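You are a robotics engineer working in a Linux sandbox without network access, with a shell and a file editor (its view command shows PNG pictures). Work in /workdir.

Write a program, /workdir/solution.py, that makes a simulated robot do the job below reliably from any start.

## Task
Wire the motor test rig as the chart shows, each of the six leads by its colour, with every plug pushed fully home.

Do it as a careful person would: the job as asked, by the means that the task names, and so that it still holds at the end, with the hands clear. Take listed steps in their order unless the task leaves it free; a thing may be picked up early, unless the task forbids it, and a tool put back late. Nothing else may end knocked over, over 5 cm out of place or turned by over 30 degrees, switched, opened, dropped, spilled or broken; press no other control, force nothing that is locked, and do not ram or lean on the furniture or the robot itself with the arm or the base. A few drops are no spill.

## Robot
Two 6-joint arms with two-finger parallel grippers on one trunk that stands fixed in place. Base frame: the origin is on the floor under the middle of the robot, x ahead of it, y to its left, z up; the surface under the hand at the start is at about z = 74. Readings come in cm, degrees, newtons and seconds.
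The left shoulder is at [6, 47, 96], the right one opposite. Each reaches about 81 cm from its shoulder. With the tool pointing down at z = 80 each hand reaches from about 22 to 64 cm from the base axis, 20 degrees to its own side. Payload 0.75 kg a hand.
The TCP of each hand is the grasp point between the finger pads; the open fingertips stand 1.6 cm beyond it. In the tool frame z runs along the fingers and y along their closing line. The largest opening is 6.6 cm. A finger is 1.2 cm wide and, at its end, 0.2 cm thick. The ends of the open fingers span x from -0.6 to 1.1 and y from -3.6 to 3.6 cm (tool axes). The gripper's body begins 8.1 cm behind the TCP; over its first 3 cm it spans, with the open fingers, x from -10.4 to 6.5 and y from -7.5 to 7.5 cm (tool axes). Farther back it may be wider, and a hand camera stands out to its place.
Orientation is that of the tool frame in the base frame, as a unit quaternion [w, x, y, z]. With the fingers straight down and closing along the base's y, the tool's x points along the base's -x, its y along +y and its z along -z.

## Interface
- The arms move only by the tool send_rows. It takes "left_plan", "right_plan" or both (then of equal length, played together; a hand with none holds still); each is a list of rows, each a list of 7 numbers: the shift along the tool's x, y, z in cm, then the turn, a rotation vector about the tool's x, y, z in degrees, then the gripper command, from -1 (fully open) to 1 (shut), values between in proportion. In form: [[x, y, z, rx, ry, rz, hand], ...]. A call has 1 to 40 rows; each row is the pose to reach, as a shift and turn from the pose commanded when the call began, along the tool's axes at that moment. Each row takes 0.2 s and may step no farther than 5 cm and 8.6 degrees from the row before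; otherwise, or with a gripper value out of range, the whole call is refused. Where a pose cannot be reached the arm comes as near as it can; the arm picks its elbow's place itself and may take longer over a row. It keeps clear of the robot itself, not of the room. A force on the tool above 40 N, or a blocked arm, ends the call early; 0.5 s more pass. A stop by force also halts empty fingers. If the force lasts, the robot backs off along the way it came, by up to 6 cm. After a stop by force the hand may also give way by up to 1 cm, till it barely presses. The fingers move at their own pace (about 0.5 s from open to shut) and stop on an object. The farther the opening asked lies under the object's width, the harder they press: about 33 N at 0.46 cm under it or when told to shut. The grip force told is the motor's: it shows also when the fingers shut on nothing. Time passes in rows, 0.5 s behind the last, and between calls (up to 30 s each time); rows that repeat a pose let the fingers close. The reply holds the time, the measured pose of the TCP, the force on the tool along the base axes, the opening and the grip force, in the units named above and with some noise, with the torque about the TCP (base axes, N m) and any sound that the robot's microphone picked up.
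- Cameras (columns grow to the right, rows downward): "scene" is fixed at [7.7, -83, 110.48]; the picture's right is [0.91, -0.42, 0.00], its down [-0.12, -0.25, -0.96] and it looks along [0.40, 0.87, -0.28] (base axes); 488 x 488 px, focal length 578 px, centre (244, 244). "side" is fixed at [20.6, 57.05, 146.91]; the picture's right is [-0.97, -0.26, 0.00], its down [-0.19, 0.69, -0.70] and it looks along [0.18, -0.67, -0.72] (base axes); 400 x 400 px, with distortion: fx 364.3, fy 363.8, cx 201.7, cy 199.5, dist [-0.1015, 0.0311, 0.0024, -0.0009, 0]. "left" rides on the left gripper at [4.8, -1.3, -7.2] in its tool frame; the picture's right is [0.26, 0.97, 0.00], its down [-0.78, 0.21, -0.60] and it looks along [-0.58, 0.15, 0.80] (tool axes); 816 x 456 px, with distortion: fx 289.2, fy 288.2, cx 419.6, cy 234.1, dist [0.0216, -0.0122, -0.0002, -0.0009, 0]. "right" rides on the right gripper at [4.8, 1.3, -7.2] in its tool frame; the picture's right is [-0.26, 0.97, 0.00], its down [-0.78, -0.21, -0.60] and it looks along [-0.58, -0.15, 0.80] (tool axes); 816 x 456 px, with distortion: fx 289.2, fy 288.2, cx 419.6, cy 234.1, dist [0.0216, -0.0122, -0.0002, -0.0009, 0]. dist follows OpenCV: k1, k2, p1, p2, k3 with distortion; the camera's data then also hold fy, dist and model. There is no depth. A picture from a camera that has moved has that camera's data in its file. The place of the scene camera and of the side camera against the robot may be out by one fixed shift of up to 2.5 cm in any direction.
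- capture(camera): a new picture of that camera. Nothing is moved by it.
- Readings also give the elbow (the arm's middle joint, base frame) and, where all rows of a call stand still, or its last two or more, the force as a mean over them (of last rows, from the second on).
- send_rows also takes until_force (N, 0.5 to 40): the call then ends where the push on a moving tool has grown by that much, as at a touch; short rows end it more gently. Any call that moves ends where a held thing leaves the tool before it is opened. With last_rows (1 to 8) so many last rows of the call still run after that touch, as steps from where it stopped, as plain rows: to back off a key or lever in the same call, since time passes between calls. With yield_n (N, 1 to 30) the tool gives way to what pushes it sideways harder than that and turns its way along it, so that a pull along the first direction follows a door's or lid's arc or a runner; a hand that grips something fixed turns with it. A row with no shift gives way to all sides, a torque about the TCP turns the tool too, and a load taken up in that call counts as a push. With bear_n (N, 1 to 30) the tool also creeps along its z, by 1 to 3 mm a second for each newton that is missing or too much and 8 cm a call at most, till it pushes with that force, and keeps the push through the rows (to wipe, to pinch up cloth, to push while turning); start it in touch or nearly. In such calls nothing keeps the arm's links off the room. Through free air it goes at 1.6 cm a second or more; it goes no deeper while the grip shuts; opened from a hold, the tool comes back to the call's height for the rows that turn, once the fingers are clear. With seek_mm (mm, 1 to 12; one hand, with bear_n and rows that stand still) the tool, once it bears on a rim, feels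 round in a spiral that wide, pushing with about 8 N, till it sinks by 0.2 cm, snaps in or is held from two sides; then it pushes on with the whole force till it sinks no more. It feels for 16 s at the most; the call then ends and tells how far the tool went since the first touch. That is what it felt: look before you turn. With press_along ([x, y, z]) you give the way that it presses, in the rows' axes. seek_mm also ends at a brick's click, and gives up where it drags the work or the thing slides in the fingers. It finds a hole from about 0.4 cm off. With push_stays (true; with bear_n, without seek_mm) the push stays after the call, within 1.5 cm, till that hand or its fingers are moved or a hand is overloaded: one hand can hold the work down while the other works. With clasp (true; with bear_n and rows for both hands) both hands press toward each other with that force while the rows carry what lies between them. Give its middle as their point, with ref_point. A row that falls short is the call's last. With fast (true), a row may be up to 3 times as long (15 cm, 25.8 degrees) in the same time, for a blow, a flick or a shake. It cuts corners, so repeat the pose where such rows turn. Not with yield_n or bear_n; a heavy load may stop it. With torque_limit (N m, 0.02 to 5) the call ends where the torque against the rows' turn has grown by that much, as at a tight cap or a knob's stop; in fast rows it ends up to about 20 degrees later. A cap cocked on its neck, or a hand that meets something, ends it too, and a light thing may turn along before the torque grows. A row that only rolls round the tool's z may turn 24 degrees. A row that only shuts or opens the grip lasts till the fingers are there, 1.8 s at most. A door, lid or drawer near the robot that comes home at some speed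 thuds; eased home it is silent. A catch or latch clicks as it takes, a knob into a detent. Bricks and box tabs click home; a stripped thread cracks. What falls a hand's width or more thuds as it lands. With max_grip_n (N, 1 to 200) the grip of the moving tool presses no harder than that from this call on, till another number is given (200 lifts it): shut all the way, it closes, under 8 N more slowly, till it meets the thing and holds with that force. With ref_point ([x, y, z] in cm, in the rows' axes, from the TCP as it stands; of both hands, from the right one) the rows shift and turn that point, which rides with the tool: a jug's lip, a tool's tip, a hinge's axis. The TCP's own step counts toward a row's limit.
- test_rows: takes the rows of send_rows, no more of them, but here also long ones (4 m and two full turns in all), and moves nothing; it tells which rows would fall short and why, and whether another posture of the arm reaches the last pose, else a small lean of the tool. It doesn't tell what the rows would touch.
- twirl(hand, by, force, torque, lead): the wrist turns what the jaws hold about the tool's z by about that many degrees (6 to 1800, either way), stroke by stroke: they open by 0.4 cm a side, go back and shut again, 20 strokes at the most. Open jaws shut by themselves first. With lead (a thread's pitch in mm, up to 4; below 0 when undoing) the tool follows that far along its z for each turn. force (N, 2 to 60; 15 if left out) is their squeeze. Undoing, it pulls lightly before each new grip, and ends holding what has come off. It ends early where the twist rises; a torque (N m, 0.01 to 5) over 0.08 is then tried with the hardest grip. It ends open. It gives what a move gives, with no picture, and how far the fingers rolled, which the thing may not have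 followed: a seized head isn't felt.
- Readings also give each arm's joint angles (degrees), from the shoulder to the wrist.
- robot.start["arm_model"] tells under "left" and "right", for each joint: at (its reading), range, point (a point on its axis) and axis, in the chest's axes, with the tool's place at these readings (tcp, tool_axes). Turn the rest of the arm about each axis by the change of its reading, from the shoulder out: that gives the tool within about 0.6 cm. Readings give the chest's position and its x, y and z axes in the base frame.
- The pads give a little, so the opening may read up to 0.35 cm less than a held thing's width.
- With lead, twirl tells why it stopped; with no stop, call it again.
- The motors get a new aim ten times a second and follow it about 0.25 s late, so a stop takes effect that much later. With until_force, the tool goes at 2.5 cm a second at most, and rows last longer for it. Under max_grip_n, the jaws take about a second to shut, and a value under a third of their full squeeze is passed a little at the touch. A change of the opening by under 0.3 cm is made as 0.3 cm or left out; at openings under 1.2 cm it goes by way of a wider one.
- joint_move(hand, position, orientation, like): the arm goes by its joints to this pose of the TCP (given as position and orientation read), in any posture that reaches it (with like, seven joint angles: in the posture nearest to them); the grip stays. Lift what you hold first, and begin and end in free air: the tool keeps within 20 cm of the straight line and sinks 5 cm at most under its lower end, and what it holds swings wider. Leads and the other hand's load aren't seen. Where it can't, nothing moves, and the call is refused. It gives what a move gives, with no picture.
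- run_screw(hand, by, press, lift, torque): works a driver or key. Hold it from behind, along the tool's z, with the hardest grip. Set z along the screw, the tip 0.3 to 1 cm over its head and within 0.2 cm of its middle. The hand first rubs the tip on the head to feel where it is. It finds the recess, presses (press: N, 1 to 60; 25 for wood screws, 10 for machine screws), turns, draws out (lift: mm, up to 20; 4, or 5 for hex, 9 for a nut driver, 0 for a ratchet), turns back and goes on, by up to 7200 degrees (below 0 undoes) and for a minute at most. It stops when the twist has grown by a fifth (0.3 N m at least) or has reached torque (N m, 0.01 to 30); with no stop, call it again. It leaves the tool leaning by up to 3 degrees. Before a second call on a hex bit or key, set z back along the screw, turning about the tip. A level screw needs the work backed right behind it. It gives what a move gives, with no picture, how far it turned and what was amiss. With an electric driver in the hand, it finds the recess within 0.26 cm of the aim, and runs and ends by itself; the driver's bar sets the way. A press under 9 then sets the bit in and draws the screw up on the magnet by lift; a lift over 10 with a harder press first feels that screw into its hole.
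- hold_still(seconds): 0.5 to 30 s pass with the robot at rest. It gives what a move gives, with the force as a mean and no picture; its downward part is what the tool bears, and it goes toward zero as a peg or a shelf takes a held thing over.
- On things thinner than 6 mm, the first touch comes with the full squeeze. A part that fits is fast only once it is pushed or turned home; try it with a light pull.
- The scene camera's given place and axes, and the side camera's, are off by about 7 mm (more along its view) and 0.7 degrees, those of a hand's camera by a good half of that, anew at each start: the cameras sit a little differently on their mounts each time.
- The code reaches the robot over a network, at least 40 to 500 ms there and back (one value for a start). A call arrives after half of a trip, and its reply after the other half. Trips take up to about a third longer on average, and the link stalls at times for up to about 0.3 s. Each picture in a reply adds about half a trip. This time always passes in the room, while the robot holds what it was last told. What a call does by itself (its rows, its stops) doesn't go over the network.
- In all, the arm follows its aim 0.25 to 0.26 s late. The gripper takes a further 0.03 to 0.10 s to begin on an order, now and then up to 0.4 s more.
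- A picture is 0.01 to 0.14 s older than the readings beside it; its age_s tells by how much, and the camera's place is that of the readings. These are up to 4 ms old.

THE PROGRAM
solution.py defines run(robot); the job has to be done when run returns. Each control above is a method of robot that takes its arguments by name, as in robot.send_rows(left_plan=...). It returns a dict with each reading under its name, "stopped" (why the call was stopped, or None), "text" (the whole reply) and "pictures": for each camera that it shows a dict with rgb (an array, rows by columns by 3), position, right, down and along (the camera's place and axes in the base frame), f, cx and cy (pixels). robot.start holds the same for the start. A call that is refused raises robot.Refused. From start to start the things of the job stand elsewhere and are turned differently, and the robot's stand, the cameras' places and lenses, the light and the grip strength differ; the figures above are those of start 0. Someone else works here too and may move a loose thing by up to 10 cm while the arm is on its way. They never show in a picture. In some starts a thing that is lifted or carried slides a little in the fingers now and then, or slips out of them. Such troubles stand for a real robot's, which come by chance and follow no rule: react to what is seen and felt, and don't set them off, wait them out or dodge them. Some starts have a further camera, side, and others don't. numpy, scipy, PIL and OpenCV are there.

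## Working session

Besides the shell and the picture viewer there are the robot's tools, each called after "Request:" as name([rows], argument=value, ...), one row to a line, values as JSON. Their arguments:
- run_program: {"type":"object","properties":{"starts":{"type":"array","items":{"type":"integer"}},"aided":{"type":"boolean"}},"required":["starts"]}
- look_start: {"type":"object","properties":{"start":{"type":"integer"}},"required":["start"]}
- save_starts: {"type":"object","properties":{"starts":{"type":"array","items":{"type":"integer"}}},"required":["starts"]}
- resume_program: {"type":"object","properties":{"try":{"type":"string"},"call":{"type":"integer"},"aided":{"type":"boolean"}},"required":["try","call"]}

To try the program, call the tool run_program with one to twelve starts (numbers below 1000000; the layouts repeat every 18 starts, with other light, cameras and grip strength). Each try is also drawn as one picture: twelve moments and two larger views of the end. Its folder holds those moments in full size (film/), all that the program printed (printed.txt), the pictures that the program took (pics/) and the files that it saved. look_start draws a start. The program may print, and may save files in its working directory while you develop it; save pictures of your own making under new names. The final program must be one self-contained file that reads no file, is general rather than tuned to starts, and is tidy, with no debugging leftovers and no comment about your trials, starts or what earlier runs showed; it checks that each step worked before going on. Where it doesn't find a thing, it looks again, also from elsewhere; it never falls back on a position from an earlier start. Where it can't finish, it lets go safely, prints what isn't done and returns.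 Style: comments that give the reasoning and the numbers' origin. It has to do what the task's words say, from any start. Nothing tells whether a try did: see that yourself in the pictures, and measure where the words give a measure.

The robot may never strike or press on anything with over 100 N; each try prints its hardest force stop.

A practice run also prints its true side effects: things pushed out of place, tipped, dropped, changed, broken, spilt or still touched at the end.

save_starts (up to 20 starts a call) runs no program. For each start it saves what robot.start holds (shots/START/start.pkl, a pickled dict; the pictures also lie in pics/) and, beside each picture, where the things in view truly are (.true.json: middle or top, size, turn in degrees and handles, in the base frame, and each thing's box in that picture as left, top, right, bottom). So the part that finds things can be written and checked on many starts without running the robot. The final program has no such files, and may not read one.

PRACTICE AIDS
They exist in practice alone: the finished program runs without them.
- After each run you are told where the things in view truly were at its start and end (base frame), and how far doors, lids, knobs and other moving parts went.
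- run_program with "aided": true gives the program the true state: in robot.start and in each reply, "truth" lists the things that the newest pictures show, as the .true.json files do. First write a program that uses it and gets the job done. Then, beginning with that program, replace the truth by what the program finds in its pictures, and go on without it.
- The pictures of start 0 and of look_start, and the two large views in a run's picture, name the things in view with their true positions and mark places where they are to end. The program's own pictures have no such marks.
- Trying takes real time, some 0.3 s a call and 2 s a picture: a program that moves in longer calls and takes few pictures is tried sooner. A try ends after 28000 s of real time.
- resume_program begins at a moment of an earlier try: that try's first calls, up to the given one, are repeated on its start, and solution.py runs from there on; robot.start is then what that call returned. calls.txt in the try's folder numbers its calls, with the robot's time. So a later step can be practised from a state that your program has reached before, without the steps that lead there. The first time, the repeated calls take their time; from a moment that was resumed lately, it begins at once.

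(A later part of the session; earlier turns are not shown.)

```bash
cd /workdir/dev; cat src/50_motion* src/55_survey* src/60_find*
```

```text
# ------------------------------------------------------------------ moving an arm

class Link:
    """The robot, its latest readings, which both arms share, and how many snaps have been heard."""

    def __init__(self, robot):
        self.robot, self.reply, self.snaps = robot, robot.start, 0


class Arm(Kinematics):
    """Moves the true tool, as against the read one, to poses in the base frame.

    Friction makes each joint trail its command by about PLAY degrees in the way it last moved, around a
    sag that gravity sets. The command is put ahead by that much, and the sag is learnt from each move.
    """

    PLAY = np.array([0.1, 0.78, 0.4, 0.3, 0.25, 0.2])
    STIFFNESS = np.array([57, 200, 260, 44, 70, 9])  # N m per radian, measured against the fixed rig

    def __init__(self, hand, link):
        super().__init__(hand, link.reply)
        self.link, self.grip, self.astray = link, -1.0, False
        self.command = read_pose(link.reply, hand)
        self.sag = np.array([0, 0.4, -0.1, 0.2, 0.1, 0])

    @property
    def joints(self):
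        return self.inverse(read_pose(self.link.reply, self.hand))

    @property
    def tool(self):
        return self.forward(self.joints + self.offsets)

    @property
    def gap(self):
        return self.link.reply[self.hand + "_finger_gap"]

    def look(self):
        return self.view(self.link.robot.capture(camera=self.hand)["pictures"][self.hand], self.gap)

    def send(self, commands, grip):
        """Plays commanded poses as rows, split so that no step is longer than a row may be; tells whether all ran."""
        steps, link = [], self.link
        for before, after in zip([self.command] + commands, commands):
            twist = between(before, after)
            parts = int(max(norm(twist[:3]) / 4.8, norm(twist[3:]) / 8.2)) + 1
            steps += [nudged(before, twist * (k + 1) / parts) for k in range(parts)]
        for first in range(0, len(steps), 40):
            rows = [[*map(float, between(self.command, step)), float(grip)] for step in steps[first:first + 40]]
            link.reply = link.robot.send_rows(**{self.hand + "_plan": rows})
            link.snaps += "snap" in str(link.reply.get("heard"))
            self.command, self.grip = steps[first + len(rows) - 1], grip
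            if link.reply["stopped"]:
                note("  STOP", link.robot.n, link.reply["stopped"][:200])
                self.command = reached = read_pose(link.reply, self.hand)
                if "row's line" in link.reply["stopped"]:
                    self.command = min(steps, key=lambda step: norm(step[:3, 3] - reached[:3, 3]))
                return False
        return True

    def move(self, *targets, gap=None, stride=3.5, rest=0, free=True):
        """Goes through the poses on straight lines; tells whether it got there without a stop.

        Nothing is learnt from a move that is not free, as it may end on the table.
        """
        joints, commands = self.joints, []
        lead, travel = wrapped(self.inverse(self.command) - joints).clip(-2, 2), np.zeros(6)
        for before, after in zip([self.tool, *targets], targets):
            twist = between(before, after)
            parts = int(max(norm(twist[:3]) / stride, norm(twist[3:]) / 7)) + 1
            for k in range(parts):
                step = wrapped(self.inverse(nudged(before, twist * (k + 1) / parts)) - self.offsets - joints)
                travel = np.where(step * travel > 0, travel + step, step)
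                # A joint that has hardly anywhere to go keeps the lead that it has.
                lead = lead + (np.abs(travel) / 0.15).clip(0, 1) * (np.sign(step) * self.PLAY - self.sag - lead)
                joints = joints + step
                commands.append(self.forward(joints + lead))
        arrived = self.send(commands + commands[-1:] * rest, self.grip if gap is None else 1 - gap / 3.3)
        miss = wrapped(self.joints - joints)
        if arrived and free:
            off = between(targets[-1], self.tool)
            self.astray = norm(off[:3]) > 1.5 or norm(off[3:]) > 2.2
            if self.astray: note("  MISS", self.link.robot.n, off, miss)
            if not self.astray:
                self.sag = (self.sag + np.where(np.abs(travel) > 0.15, 0.5, 0) * miss.clip(-1, 1)).clip(-1.5, 1.5)
        return arrived

    def restate(self):
        """Gives the commanded pose outright; rows are relative to it, and it shifts where the arm cannot follow."""
        x, y, z, w = Rotation.from_matrix(self.command[:3, :3]).as_quat().tolist()
        posture = np.insert(self.inverse(self.command), 2, 0)  # the readings list a seventh joint, which is fixed
        with contextlib.suppress(self.link.robot.Refused):
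            self.link.reply = self.link.robot.joint_move(hand=self.hand, position=self.command[:3, 3].tolist(),
                                                         orientation=[w, x, y, z], like=posture.tolist())
        note("  RESTATE", between(self.command, read_pose(self.link.reply, self.hand)), self.link.reply["text"][-200:].split("chest")[-1])

    def swing(self, start, end):
        """Poses on a straight line between two, turned so that the wrist's joints move evenly and it stays bent."""
        first, last = self.inverse(start), self.inverse(end)
        tools = []
        for share in np.linspace(0, 1, 2 + int(np.abs(last - first).max() / 12))[1:]:
            position, joints = start[:3, 3] + share * (end - start)[:3, 3], first + share * (last - first)
            for _ in range(4):
                tool = pose(position, self.forward(joints)[:3, :3])
                joints[:3] += 0.5 * (self.inverse(tool) - joints)[:3]
            tools.append(tool)
        return tools[:-1] + [end]

    def lean(self, point, force):
        """How far each joint's command must lie ahead for a point that rides with the tool to exert a force."""
        joints = self.joints + self.offsets
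        here = apply(self.forward(joints), point)
        levers = np.array([apply(self.forward(joints + step), point) - here for step in 0.1 * np.eye(6)]) / np.radians(0.1)
        return np.degrees(levers @ force / 100 / self.STIFFNESS)

    def set_gap(self, gap):
        self.send([self.command], 1 - gap / 3.3)


class Rail:
    """Moves a point that rides with the tool along the x axis of the frame home; depths count from its origin.

    held is the frame in the tool that is to lie parallel to home, and the point lies length ahead in it.
    The commands depend on the wanted depth and force alone, so the arm repeats a stroke to within 0.3 mm,
    and what one stroke misses by can be taken off the next.
    """

    def __init__(self, arm, home, held, length=0.0):
        self.arm, self.home, self.held, self.length = arm, home, held, length
        self.trim, self.force = np.zeros(3), 0.0
        self.rate = wrapped(arm.inverse(self.tool(0)) - arm.inverse(self.tool(-1)))  # of each joint, in degrees per cm

    @property
    def tip(self):
        return apply(inv(self.home) @ self.arm.tool @ self.held, [self.length, 0, 0])

    def tool(self, depth, aside=(0, 0)):
        return self.home @ pose(self.trim + [depth - self.length, *aside]) @ inv(self.held)

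    def command(self, depth, way=1, force=0.0):
        """The commanded pose that brings the tip to a depth, going in (way 1) or out (-1), and presses there."""
        arm = self.arm
        # A joint that the stroke hardly moves would stick anywhere within its play, so it is given a run-up.
        run_up = (0.4 * arm.PLAY + 0.15 - np.abs(self.rate)).clip(0) * max(0, -0.15 - depth)
        lead = np.copysign(1, self.rate) * (way * arm.PLAY - run_up) - arm.sag
        along, across = (arm.lean(self.held[:3, 3], self.home[:3, k]) for k in (0, 1))
        # The arm counts as blocked once the soft waist trails by about 8.5 degrees. What would need more
        # than 7.3 is pushed straight away from the shoulder instead, and the socket's wall takes the rest.
        excess = force * along[0] - np.clip(force * along[0], -7.3, 7.3)
        lean = force * along - (excess and excess / across[0]) * across
        return arm.forward(arm.inverse(self.tool(depth)) - arm.offsets + lead + lean)

    def line_up(self, aside, within):
        """Repeats the last of the approach until it ends just short of depth 0, this far off the axis."""
        for gain in (0.9, 0.6, 0.5, 0.5, 0):
            back = [self.command(depth, -1) for depth in (-0.9, -1.5, -1.5)]
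            if not self.arm.send(back + [self.command(depth) for depth in np.linspace(-1.4, -0.15, 6)], self.arm.grip):
                return False
            miss = self.tip - [-0.15, *aside]
            note("    stroke", miss, "trim", self.trim)
            # In free air a stroke misses by 6 mm at most; by more, it has met something.
            if (np.abs(miss) < within).all() or norm(miss) > 0.8:
                break
            self.trim -= gain * miss
        return norm(miss) < 0.5 and norm(miss[1:]) < 0.25

    def press(self, depth, force):
        """Goes on to a depth while the force changes smoothly, and stays there for a moment."""
        depths = np.linspace(min(self.tip[0] + 0.2, depth), depth, 4)
        ramp = [self.command(at, 1, now) for at, now in zip(depths, np.linspace(self.force, force, 4))]
        done = self.arm.send(ramp + ramp[-1:], self.arm.grip)
        self.force = force if done else 0.0
        note("    press" if self.length else "    lower", force, between(self.home, self.arm.tool @ self.held @ pose([self.length, 0, 0])), self.arm.link.reply[self.arm.hand + "_wrist_force"], self.arm.link.reply.get("heard") or "", self.arm.link.robot.n)
        return done

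    def push_home(self):
        """Presses a held plug ever harder while its tip is in the socket; tells whether it was heard to snap in."""
        link, snaps = self.arm.link, self.arm.link.snaps
        going = self.tip[0] > 0.3 or self.press(0.55, 8)
        for force in (14, 20, 26, 32):
            # Against the face, the give of arm and pads alone reads as up to 0.57 cm of depth at 14 N.
            # Well beyond the tip's length, it is the plug that gives way in the fingers.
            if not going or link.snaps > snaps or force > 14 and not 0.6 < self.tip[0] < self.length + 0.35:
                break
            going = self.press(self.length + 0.1, force)
        if self.force:
            self.press(self.tip[0] - 0.1, 0)
        return link.snaps > snaps

    def withdraw(self):
        """Draws the tip out, with a light pull if need be; tells whether it came."""
        for depth in (-1.5, -3.0):
            self.arm.send([self.command(at, -1) for at in np.linspace(self.tip[0], depth, 4)], self.arm.grip)
            note("    withdraw", self.tip)
            if self.tip[0] < 0.1:
                return True
        self.press(self.tip[0], 0)
        return False
# ------------------------------------------------------------------ the first look round

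def tool_pose(position, heading=0.0, pitch=0.0, roll=0.0):
    """The tool with its fingers down, closing across the heading, and swung forward by the pitch."""
    return pose(position, rot([0, 0, heading]) @ rot([roll, 0, 0]) @ rot([0, -pitch, 0]) @ np.diag([-1.0, 1, -1]))


def parked(arm):
    return tool_pose([30, 40 * arm.side, 100], 0, -10)


# Place, heading, pitch, roll and opening of the left hand, mirrored for the right one. They stay well
# above the leads and short of the rig, and bend every joint both ways so that its offset shows.
SURVEY = [
    (35, 38, 90, 0, -15, 0, 1.3), (36, 30, 88, -30, 0, 0, 3.6), (41, 38, 85, 10, 15, 0, 6.6),
    (34, 30, 94, 20, 5, 8, 6.6), (41, 26, 84, 15, 30, -8, 6.6), (33, 18, 93, 0, -15, 0, 6.6),
    (40, 16, 88, -30, 20, 10, 6.6), (41, 10, 84, 20, 35, 0, 6.6), (34, 6, 92, -10, 0, -10, 6.6),
    (40, 2, 84, 5, 38, 0, 6.6), (37, -2, 87, -25, 25, 0, 6.6),
]


def look_round(arm, shift):
    views = []
    for x, y, z, heading, pitch, roll, gap in SURVEY:
        arm.move(pose(shift) @ tool_pose([x, y * arm.side, z], heading * arm.side, pitch, roll * arm.side), gap=gap, rest=2)
        views.append(arm.look())
    arm.move(parked(arm))
    return views
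# ------------------------------------------------------------------ finding the rig and the plugs

CELL = 0.2    # the side of a cell in maps of the table
STRIDE = 0.5  # the step in which a cable is followed


def map_points(low, high, height):
    """The points of a level map between two corners, indexed by x and y."""
    x, y = (np.arange(a, b, CELL) for a, b in zip(low, high))
    return np.stack(np.meshgrid(x, y, [height], indexing="ij"), -1)[:, :, 0]


def shades(view, points, blocked=None):
    """A picture laid on a map, as the logarithm of each colour over the table's, and how much each cell counts."""
    flat = points.reshape(-1, 3)
    rays = flat - view.camera[:3, 3]
    seen = (unit(rays)[:, 2] < -0.3) & (norm(rays, axis=1) < 50) & view.inside(view.project(flat))
    seen[seen] = view.shows(flat[seen])
    seen = seen.reshape(points.shape[:2]) & (True if blocked is None else ~blocked)
    colours = view.colours(view.project(flat).reshape(*seen.shape, 2))
    if seen.sum() < 400:
        return 0 * colours, 0.0 * seen
    colours[~seen] = table = np.median(colours[seen], axis=0)
    if blocked is not None:
        # With the rig left out, most of any 7 cm square is bare table, which evens out the shadows.
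        table = cv2.medianBlur(colours.astype(np.uint8), 35)
    steepness = (-rays[:, 2] / norm(rays, axis=1) ** 2).reshape(seen.shape)
    return np.log((colours + 8) / (table + 8.0)), seen * steepness ** 2


def turned_template(shape, reach, heading):
    """Samples a function of a thing's own x and y on map cells, with the thing turned to the heading."""
    x, y = np.meshgrid(*[np.arange(-int(r / CELL), int(r / CELL) + 1) * CELL for r in reach], indexing="ij")
    cosine, sine = np.cos(np.radians(heading)), np.sin(np.radians(heading))
    kernel = shape(cosine * x + sine * y, cosine * y - sine * x)
    return (kernel / np.abs(kernel[kernel > 0]).sum()).astype(np.float32)


def rig_template(x, y):
    """Positive just inside the units' fronts and negative on the table before and between them."""
    inside = sum(np.abs(y - place) < UNITS[name][0].points[:, 1].max() for name, place in ROW.items()) * (x > 0)
    band = (np.abs(x) < 2) & (y > -43) & (y < 40)
    return band * (inside - inside[band].mean())


def find_rig(views):
    """The frame of each unit, from where the row stands dark against the table; None if it is not seen."""
    points = map_points((38, -75), (72, 65), TABLE)
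    laid = [shades(view, points) for view in views]
    dark = sum(weight * (-shade.min(2) / 0.5).clip(0, 1) for shade, weight in laid) / (sum(w for _, w in laid) + 1e-9)
    headings = np.arange(-12, 12.1, 0.75)
    scores = np.array([cv2.filter2D(dark.astype(np.float32), -1, turned_template(rig_template, (12, 44), heading),
                                    borderType=cv2.BORDER_CONSTANT) for heading in headings])
    turn, *cell = np.unravel_index(scores.argmax(), scores.shape)
    if scores.max() < 0.3:
        return None
    row = flat_pose(points[tuple(cell)], headings[turn])
    whole = [Solid(part.points + [0, place, 0], part.radius, part.look) for name, place in ROW.items()
             for part in UNITS[name]]
    fit = fit_model(views[::2], whole, row, [1, 1, 0.5, 0.5, 0.5, 2], (10, 6, 4, 3), step=1.5)
    return {name: fit.frame @ pose([0, place, 0]) for name, place in ROW.items()} if fit.share > 0.3 else None


def placed(solids, frame):
    """The same parts in the frame's parent, where they only hide things."""
    return [Solid(apply(frame, part.points), part.radius, None) for part in solids]


def likeness(shade, lead):
    """From 0 to 1: whether the colours that are strong in the lead stand above those that are weak in it."""
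    look = np.array(lead.look[:3])
    strong = shade[..., look > 0].min(-1) if (look > 0).any() else 0
    weak = shade[..., look < 0].max(-1) if (look < 0).any() else 0
    lead_over = (strong - weak).astype(np.float32)
    # Measured against the strongest spot within a centimetre, which keeps a thing apart from its own shadow.
    peak = np.maximum(cv2.dilate(cv2.blur(lead_over, (2, 2)), np.ones((11, 11))), lead.contrast)
    return ((lead_over / peak - 0.5) / 0.3).clip(0, 1)


class TableMap:
    """Where each lead's colour lies on the table in front of the rig, as some pictures show it."""

    def __init__(self, views, row, hiders):
        self.views, self.level = views, row[2, 3]
        sides = [view.camera[1, 3] for view in views]
        self.points = map_points((row[0, 3] - 34, min(sides) - 24), (row[0, 3] + 4, max(sides) + 24), self.level + 0.7)
        flat, total, self.weight = self.points.reshape(-1, 3), 0, 1e-12
        for view in views:
            eye = view.camera[:3, 3]
            ground = eye + (flat - eye) * (eye[2] - self.level) / (eye[2] - flat[:, 2:])
            depth, along = apply(inv(row), ground)[:, :2].T
            # The table's free part ends 33 cm before the row and 50 cm to either side of the driver.
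            blocked = (depth > -0.3) | (depth < -33) | (np.abs(along) > 50)
            near = ~blocked & (depth > -7)
            for part in hiders:
                blocked[near] |= part.hides(eye, ground[near], 0.3)
            shade, weight = shades(view, self.points, blocked.reshape(self.points.shape[:2]))
            # Contact shadows pass for the black lead; only what is darker still counts as being in the way.
            darkest = ((-shade.max(2) - 0.65) / 0.25).clip(0, 1)
            total = total + weight * np.array([likeness(shade, lead) for lead in LEADS] + [darkest])
            self.weight = self.weight + weight
        *colours, darkest = (total / self.weight).astype(np.float32)
        self.colour = dict(zip(LEADS, colours))
        self.solid = {lead: np.minimum(darkest, colour) if lead.look == DARK else colour
                      for lead, colour in self.colour.items()}

    def at(self, layer, points):
        cells = (points[..., :2] - self.points[0, 0, :2]) / CELL
        return map_coordinates(layer, np.moveaxis(cells, -1, 0), order=1)

    def covered(self, frame, x, y, leads=LEADS, unseen=0.0):
        """How many square cm of a rectangle in a level frame the leads cover."""
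        points = apply(frame, map_points((x[0], y[0]), (x[1] + 1e-6, y[1] + 1e-6), 0))
        taken = np.max([self.at(self.solid[lead], points) for lead in leads], axis=0)
        return np.where(self.at(self.weight, points) > 1e-9, taken, unseen).sum() * CELL ** 2

    def trace(self, lead, plug):
        """Follows the cable back from a plug; gives level frames along it, STRIDE apart and facing the plug."""
        frames = [flat_pose(apply(plug, [-BODY - RELIEF / 2, 0, 0]), heading_of(plug))]
        probe = np.array([[(-back, side, 0) for back in np.arange(0.3, 1.6, 0.2)] for side in (0, 0.45, -0.45)])
        seen = 1
        # Where other leads hide it, the cable is taken to run straight on for up to 2.5 cm.
        while len(frames) < min(34, seen + 6):
            turned = [frames[-1] @ flat_pose((0, 0, 0), turn) for turn in (0, 4, -4, 8, -8, 13, -13, 19, -19, 26, -26)]
            match = [self.at(self.colour[lead], apply(frame, probe)).mean(1) @ [1, -0.4, -0.4] for frame in turned]
            frames.append(turned[np.argmax(match) if max(match) > 0.25 else 0] @ pose([-STRIDE, 0, 0]))
            seen = len(frames) if max(match) > 0.25 else seen
        return frames[:seen]

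    def plugs(self, lead, most=2):
        """The fits of the loose plugs of a lead, best first."""
        def shape(x, y):
            body = (np.abs(x) < BODY / 2) & (np.abs(y) < lead.body[0])
            tail = (x <= -BODY / 2) & (x > -BODY / 2 - 2) & (np.abs(y) < 0.3)
            rim = (np.abs(x) < BODY / 2 + 0.3) & (np.abs(y) < lead.body[0] + 0.3) | (x < 0) & (np.abs(y) < 0.6)
            around = (x > -BODY / 2 - 2) & (x < BODY / 2 + 1.2) & (np.abs(y) < lead.body[0] + 0.9) & ~rim
            return body * (0.3 + np.abs(y) / lead.body[0]) + 0.6 * tail - 0.4 * around

        headings = np.arange(0, 360, 15)
        scores = np.array([cv2.filter2D(self.colour[lead], -1, turned_template(shape, (3.6, 3.6), heading),
                                        borderType=cv2.BORDER_CONSTANT) for heading in headings])
        found = []
        for _ in range(most + 2):
            turn, *cell = np.unravel_index(scores.argmax(), scores.shape)
            if scores.max() < 0.3:
                break
            middle = self.points[tuple(cell)] - [0, 0, 0.1]
            fit = self.fit_plug(lead, middle, headings[turn])
            if fit.share > 0.52 and all(norm(middle_of(fit.frame) - middle_of(other.frame)) > 1.1 for other in found):
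                found.append(fit)
            if sum(fit.share > 0.68 for fit in found) >= most:
                break
            scores[:, norm(self.points - middle, axis=2) < 1.5] = 0
        return sorted(found, key=lambda fit: -fit.share)[:most]

    def fit_plug(self, lead, middle, heading):
        """Tries a plug pointing either way and lying flat, askew or on its side."""
        views = [view for view in self.views if view.shows(middle + [(0.8, 0, 0), (-0.8, 0, 0)], 0.4).all()]
        views = sorted(views, key=lambda view: norm(view.camera[:3, 3] - middle))
        views = [view for view in views if view.arm is views[0].arm][:3]
        if not views:
            return Fit(np.eye(4), 0.0, 0, np.ones(6))
        reach = 0.4 * views[0].focal[0] / norm(views[0].camera[:3, 3] - middle)
        solids, fits = lead.solids(), []
        for roll in (0, 30, -30, 60, -60, 90) if len(lead.tip) == 3 else (0, 45):
            rest = lead.body[0] * abs(np.sin(np.radians(roll))) + lead.body[1] * np.cos(np.radians(roll))
            for turn in (0, 180):
                start = pose([*middle[:2], self.level + min(rest, 0.9)], rot([0, 0, heading + turn]) @ rot([roll, 0, 0]))
                fits.append(fit_model(views, solids, start @ pose([BODY / 2, 0, 0]), [0.6, 0.6, 0.2, 8, 4, 12],
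                                      (max(reach, 6), max(0.6 * reach, 4), 3, 2, 2)))
            if max(fit.share for fit in fits) > 0.62:
                break
        best = max(fits, key=lambda fit: fit.share * min(1, fit.count / 40))
        return best._replace(frame=uprighted(best.frame, lead))


def roll_of(plug):
    return np.degrees(np.arctan2(plug[2, 1], plug[2, 2]))


def dip_of(plug):
    """How far a plug points downward; a bend in its cable may hold it tilted by 20 degrees."""
    return np.degrees(np.arcsin(-plug[2, 0]))


def on_its_side(plug, lead):
    return len(lead.tip) == 3 and abs(roll_of(plug)) > 30


def uprighted(plug, lead):
    """Of the frames that show the same shape, the one that is rolled least."""
    period = 180 if len(lead.tip) == 3 else 90
    return plug @ pose(rotation=rot([-period * np.round(roll_of(plug) / period), 0, 0]))


def middle_of(plug):
    return apply(plug, [-BODY / 2, 0, 0])
```

```bash
cd /workdir/dev; cat src/70_plan*
```

```text
# ------------------------------------------------------------------ planning

# The gripper's body with the camera, from the robot's description.
PALM = box((-10.4, 7.0), (-7.5, 7.5), (-12, -8.1), look=None)
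# How far the jaws may be turned against a plug, which gains reach.
SKEWS = (0, 12, -12, 24, -24)
# So many square cm of other leads at the fingertips are taken for noise; a cable across them makes 0.7 or more.
SAFE = 0.12
# Held farther back than this, on 5 cm of cable, a plug dangles too freely to be laid down at a chosen place.
DANGLING = BODY + RELIEF + 5


class Socket(NamedTuple):
    lead: Lead
    unit: str

    def frame(self, units):
        """Where the plug's frame lies once it is home."""
        if self.unit == "driver":
            return units[self.unit] @ pose([0, self.lead.port, SOCKET_HEIGHT])
        return units[self.unit] @ pose([-0.045 if UNITS[self.unit] is MOTOR else 0, 0, SOCKET_HEIGHT])


SOCKETS = [Socket(lead, name) for lead in LEADS for name in ("driver", lead.device)]


@functools.cache
def fingertips(pitch):
    """The tool in a level frame that lies between the pads, at the height of their lowest corner."""
    axes = tool_pose((0, 0, 0), 0, pitch)[:3, :3]
    lowest = min((axes @ [x, 0, 1.67])[2] for x in (-0.14, 0.86))
    return pose([-(axes @ [0.35, 0, 1.2])[0], 0, -lowest], axes)


def hold(pitch, back=1.45, skew=0.0):
    """The tool in a plug's frame, with the fingertips 4 mm below its axis and that far behind its front."""
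    return flat_pose([-back, 0, -0.4], skew) @ fingertips(pitch)


def width_at(lead, skew):
    """Half the opening that a plug takes up between pads 1.5 cm long that are turned against it."""
    return lead.body[0] / np.cos(np.radians(skew)) + 0.75 * np.tan(np.radians(abs(skew)))


def raised(frame, by):
    return pose([0, 0, by]) @ frame


def lookout(tool):
    """Behind and above a pose at a socket and tipped down, so that a held plug is seen against the table."""
    return pose(tool[:3, 3] + [-10, 0, 2.5], tool[:3, :3] @ rot([0, 15, 0]))


def within_reach(arm, tool, care=1.0):
    """Whether the arm gets there short of being straight, and clear of the wrist's singular posture.

    Plans are made with full care, which leaves room for things to turn out a little differently.
    """
    joints, spare = arm.inverse(tool), care * np.array([12, 4, 4, 12, 12, 12])  # the wrist's readings may be far off
    return (arm.slack(tool) > 1.8 * care and joints[4] > 16 * care and abs(joints[3]) < 110
            and (joints > arm.limits[:, 0] + spare).all() and (joints < arm.limits[:, 1] - spare).all())


def clear_of_rig(tool, row, gap):
    """Whether the hand stays before the units or above them, and short of the chart behind them."""
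    edge = np.linspace(FINGER_EDGES[0, 0], FINGER_EDGES[0, 1], 8)
    finger = np.vstack([edge, FINGER[0].points, FINGER[2].points]) + [0, gap / 2, 0]
    depth, _, height = apply(inv(row) @ tool, np.vstack([PALM.points, finger, finger * [1, -1, 1]])).T
    # The casings are up to 7.4 cm high; set back by a centimetre, knobs and flags reach 10.5 cm.
    return bool(((depth < -0.15) | (height > 7.8) & (depth < 0.9) | (height > 11.5) & (depth < 8.5)).all())


def touches(tool, gap, points, margin):
    local = apply(inv(tool), points)
    mirrored = np.c_[local[:, 0], np.abs(local[:, 1]) - gap / 2, local[:, 2]]
    return PALM.holds(local, margin).any() or any(part.holds(mirrored, margin).any() for part in FINGER)


class Grasp(NamedTuple):
    """A place at which to take a loose plug, by its body or by the cable behind it."""
    lead: Lead
    plug: np.ndarray
    back: float       # how far behind the plug's front
    skew: float       # how far the jaws are turned against the plug, which they square up as they shut
    site: np.ndarray  # the frame of the fingertips there
    opening: float
    risk: float       # how many square cm of cable are in the way of the fingertips
    draw: float       # how far it is drawn back along the table before it is lifted

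    @property
    def by_body(self):
        return self.back < BODY

    @property
    def drawn(self):
        """The shift that takes it out backwards from under what lies across it."""
        return pose([0, 0, 0.2] - self.draw * (self.site[:3, :3] @ rot([0, 0, -self.skew]))[:, 0])

    @property
    def cost(self):
        """Best is a clear and square hold round the middle of the body, with a wide opening."""
        if self.by_body:
            spare_lost = width_at(self.lead, self.skew) + 0.5 - self.opening / 2
            return 40 * self.risk + 4 * abs(self.back - 1.45) + abs(self.skew) / 5 + 10 * spare_lost
        return 40 * self.risk + 1 + self.back


class Way(NamedTuple):
    """Takes a plug to a socket or to a spot on the table; with neither, it is only drawn back."""
    cost: float
    grasp: Grasp
    arm: Arm
    pitch: float
    socket: Socket = None
    spot: np.ndarray = None


class Bench:
    """What is known of the rig and the leads, and what can be done with them."""

    def __init__(self, arms, units):
        self.arms, self.units, self.row = arms, units, units["driver"]
        self.table = self.row[2, 3] - 0.05  # the casings' rounded feet make the fit end this much too high
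        self.loose, self.plugged, self.map = {}, set(), None
        self.failed_grasps, self.chance = [], np.random.default_rng(0)
        self.setbacks, self.moves = Counter(), Counter()  # of each lead, since a plug of it last went in
        self.dips = Counter()  # how far the plug of a lead that was last seen from close by points downward

    def open_sockets(self, lead):
        return [socket for socket in SOCKETS if socket.lead is lead and socket not in self.plugged]

    def plugged_parts(self, but=None):
        return [part for socket in SOCKETS if socket in self.plugged and socket != but
                for part in placed(socket.lead.solids(), socket.frame(self.units))]

    def chart(self, views):
        tabs = [part for name, frame in self.units.items() for part in placed(UNITS[name][1:2], frame)]
        self.map = TableMap(views, raised(self.row, -0.05), tabs + self.plugged_parts())

    def doubt(self, lead):
        """A random extra cost that grows with the failures, so that the next attempt is a different one."""
        return 3 * self.chance.random() * (self.setbacks[lead] + 0.5 * self.moves[lead])

    def overhung(self, place, half_width, length=4.0):
        """Whether a plug in its socket, or the first length of its cable, hangs over a place on the table."""
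        offsets = [apply(inv(socket.frame(self.units)), place) for socket in self.plugged]
        return any(depth > -BODY - RELIEF - length and abs(along) < half_width + 0.3 for depth, along, _ in offsets)

    def risk(self, lead, site, half_opening):
        """How many square cm of other leads lie under or between the fingertips; they count double where they hang."""
        # The pads are 1.5 cm long where they meet a plug, and a fingertip is 2 mm thick.
        outer = half_opening + 0.35
        if self.overhung(site[:3, 3], outer):
            return np.inf  # pressing down there would lever a plug out of its socket
        area = self.map.covered(site, (-0.85, 0.85), (-outer, outer), [other for other in LEADS if other is not lead])
        return area * (2 if self.overhung(site[:3, 3], 6, 7.5) else 1)

    def grasps(self, lead, plug):
        middle, others = middle_of(plug), [other for other in LEADS if other is not lead]
        # Level whatever the plug's roll, as the jaws square it up, and 2 mm above the table.
        level = flat_pose([*middle[:2], max(self.table + 0.2, middle[2] - 0.6)], heading_of(plug))
        places = [(back, skew, level @ flat_pose([BODY / 2 - back, 0, 0], skew), width_at(lead, skew), spare)
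                  for back in (1.45, 1.0, 2.0) for skew in SKEWS for spare in (0.5, 0.3)]
        # The cable is only 4 mm thick, so for it the fingertips go down on to the table.
        places += [(BODY + RELIEF / 2 + k * STRIDE, 0, raised(frame, self.table - frame[2, 3]), 0.4 if k < 2 else 0.2, 0.45)
                   for k, frame in enumerate(self.map.trace(lead, plug)) if k]
        under_sockets = apply(inv(self.row), plug[:3, 3])[0] > -BODY - RELIEF - lead.tip[0]
        for back, skew, site, half, spare in places:
            risk = self.risk(lead, site, half + spare)
            if risk > 1.5:
                continue
            risk += sum(self.map.covered(site, (-0.85, 0.85), sorted(side * (half + np.array([0.5, spare + 0.35]))), [lead])
                        for side in (1, -1))
            risk += 0.3 * sum(abs(grasp.back - back) < 0.3 and norm(grasp.plug[:3, 3] - plug[:3, 3]) < 1
                              for grasp in self.failed_grasps)
            crossed = min(self.map.covered(level, (BODY / 2 - back, BODY / 2 + lead.tip[0] + 0.4), sides, others)
                          for sides in ((0.9, 1.5), (-1.5, -0.9))) > 0.1
            draw = min(back, BODY + RELIEF) + lead.tip[0] + 0.5 if crossed or under_sockets and back > BODY else 0
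            yield Grasp(lead, plug, back, skew, site, 2 * (half + spare), risk, draw)

    def can_reach(self, arm, tool, gap):
        taken = np.array([apply(socket.frame(self.units), [-back, 0, 0]) for socket in self.plugged
                          for back in (0.7, 2, 3.3)]).reshape(-1, 3)
        return (within_reach(arm, tool) and within_reach(arm, raised(tool, 8)) and clear_of_rig(tool, self.row, gap)
                and not touches(tool, gap, taken, 0.8))

    def can_take(self, grasp, arm, pitch):
        tool = grasp.site @ fingertips(pitch)
        return self.can_reach(arm, tool, grasp.opening) and within_reach(arm, grasp.drawn @ tool, care=0.7)

    def takers(self, grasp):
        """The (arm, pitch) with which a grasp can be made, the handiest first."""
        pitches = (20, 10, 30, 0, 40) if grasp.by_body else (10, 0, 20, 30, 40)
        return [(arm, pitch) for pitch in pitches for arm in self.arms if self.can_take(grasp, arm, pitch)]

    def givers(self, socket, back=1.45):
        """The (cost, arm, pitch) with which to take a plug so that it can enter a socket.

        A nearly straight arm is hard to aim. For a plug that lies tilted, the hand is tilted with it.
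        """
        home = socket.frame(self.units)
        tools = [(arm, pitch, home @ hold(pitch, back)) for arm in self.arms for pitch in range(10, 50, 5)]
        return [(abs(pitch - 30) / 5 + max(0, 8 - arm.slack(tool)), arm, pitch - self.dips[socket.lead])
                for arm, pitch, tool in tools if within_reach(arm, tool) and within_reach(arm, lookout(tool))
                and clear_of_rig(home @ hold(pitch, back - 0.2), self.row, 2.7)]

    def direct(self, grasps, socket):
        """The best way for a plug straight to a socket, or None."""
        grasps = [grasp for grasp in grasps if grasp.by_body and not on_its_side(grasp.plug, grasp.lead)]
        givers = {back: self.givers(socket, back) for back in {grasp.back for grasp in grasps}}
        ways = [Way(cost + grasp.cost + self.doubt(socket.lead), grasp, arm, pitch, socket)
                for grasp in grasps for cost, arm, pitch in givers[grasp.back]]
        return next((way for way in sorted(ways, key=lambda way: way.cost) if self.can_take(*way[1:4])), None)

    def spots(self, plug, socket):
        """Places on the table from which a plug could go straight to a socket, as (cost, frame), the best first."""
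        lead, givers, goal = socket.lead, self.givers(socket)[::-2], socket.frame(self.units)[:3, 3]
        anchors = [other.frame(self.units) for other in self.plugged if other.lead is lead]
        far_end = (anchors + [other for other in self.loose[lead] if other is not plug] + [plug])[0]
        far_along = apply(inv(self.row), far_end[:3, 3])[1]

        def prospect(frame):
            """What the grasp would cost that takes the plug on from there, 25 at most."""
            best = 25
            for skew in SKEWS:
                site = frame @ flat_pose([-1.45, 0, -0.4], skew)
                if abs(skew) / 5 < best and any(self.can_reach(arm, site @ fingertips(pitch), 3.3) for _, arm, pitch in givers):
                    best = min(best, abs(skew) / 5 + 40 * self.risk(lead, site, width_at(lead, skew) + 0.4))
            return best

        spots = []
        for depth, along in itertools.product(np.arange(-6, -20, -1.5), np.arange(-42, 42.1, 1.0)):
            # Let go, a plug splays out about half as much again as the line from the bottom of its cable's loop,
            # which lies some 27 cm before the row.
            heading = 1.45 * np.degrees(np.arctan2((along - far_along) / 2, depth + 27))
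            spot = self.row @ flat_pose([depth, along, lead.body[1]], np.clip(heading, -90, 90))
            # The cable is 37 cm long between its plugs and needs some of that for its bends.
            taut = any(norm((spot - anchor)[:3] @ [-BODY - RELIEF, 0, 0, 1]) > 33.3 for anchor in anchors)
            if taut or norm(spot[:3, 3] - goal) > 24 or prospect(spot) == 25:
                continue
            cost = norm(spot[:3, 3] - plug[:3, 3]) + 0.25 * norm(spot[:3, 3] - goal) + self.doubt(lead)
            cost += 5 * self.map.covered(spot, (-BODY - 1, 1), (-1.5, 1.5), unseen=0.15)
            cost += self.map.covered(spot, (-BODY - 3, 2.5), (-3, 3), unseen=0.15)
            # It may spring back or aside by most of a centimetre, and turn by 12 degrees.
            cost += 0.5 * sum(prospect(spot @ flat_pose([back, side, 0], turn))
                              for back, side, turn in ((0, 0.7, 12), (0, -0.7, -12), (-0.8, 0.4, -8), (-0.8, -0.4, 8)))
            spots.append((cost, spot))
        return sorted(spots, key=lambda pair: pair[0])

    def staging(self, grasps, socket):
        """The best way for a plug to a spot from which it can go on to the socket, or None."""
        grasps = sorted((grasp for grasp in grasps if grasp.back < DANGLING), key=lambda grasp: grasp.cost)
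        spots = grasps and self.spots(grasps[0].plug, socket)
        # The more often it has been moved to no avail, the more readily a cramped grasp is risked instead.
        ways = (Way(8 + 5 * self.moves[socket.lead] + cost / 5 + grasp.cost, grasp, arm, pitch, spot=spot) for grasp in grasps
                for (cost, spot), (arm, pitch) in itertools.product(spots, self.takers(grasp))
                if self.can_reach(arm, spot @ hold(pitch, grasp.back), grasp.opening))
        return next(ways, None)

    def tug(self, grasps):
        """The best way to draw a plug out into the open by its cable, or None."""
        grasps = [grasp._replace(draw=7, opening=grasp.opening + 0.3) for grasp in grasps if not grasp.by_body]
        ways = [Way(30 + 40 * grasp.risk + grasp.back / 4 + self.doubt(grasp.lead), grasp, *taker)
                for grasp in grasps for taker in self.takers(grasp)[:1]]
        return min(ways, key=lambda way: way.cost, default=None)

    def pairs(self, lead):
        """The loose plugs of a lead with their sockets: the left one goes left, so that the cable does not cross itself."""
        ahead = self.row[:3, 0] + sum(plug[:3, 0] for plug in self.loose[lead])
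        plugs = sorted(self.loose[lead], key=lambda plug: np.cross(ahead, middle_of(plug))[2])
        sockets = sorted(self.open_sockets(lead), key=lambda socket: socket.frame(self.units)[1, 3])
        if len(plugs) == 1:
            sockets.sort(key=lambda socket: norm((socket.frame(self.units) - plugs[0])[:3, 3]))
        return zip(plugs, sockets)

    def next_way(self, lead):
        """What to do next with a lead, or None: a plug goes straight into its socket if that is safe."""
        choices = [(list(self.grasps(lead, plug)), socket) for plug, socket in self.pairs(lead)]
        ways = [self.direct(grasps, socket) for grasps, socket in choices]
        if any(way and way.grasp.risk < SAFE for way in ways):
            ways = [way for way in ways if way and way.grasp.risk < SAFE]
        else:
            ways += [way for grasps, socket in choices for way in (self.staging(grasps, socket), self.tug(grasps))]
        return min(filter(None, ways), key=lambda way: way.cost, default=None)
```

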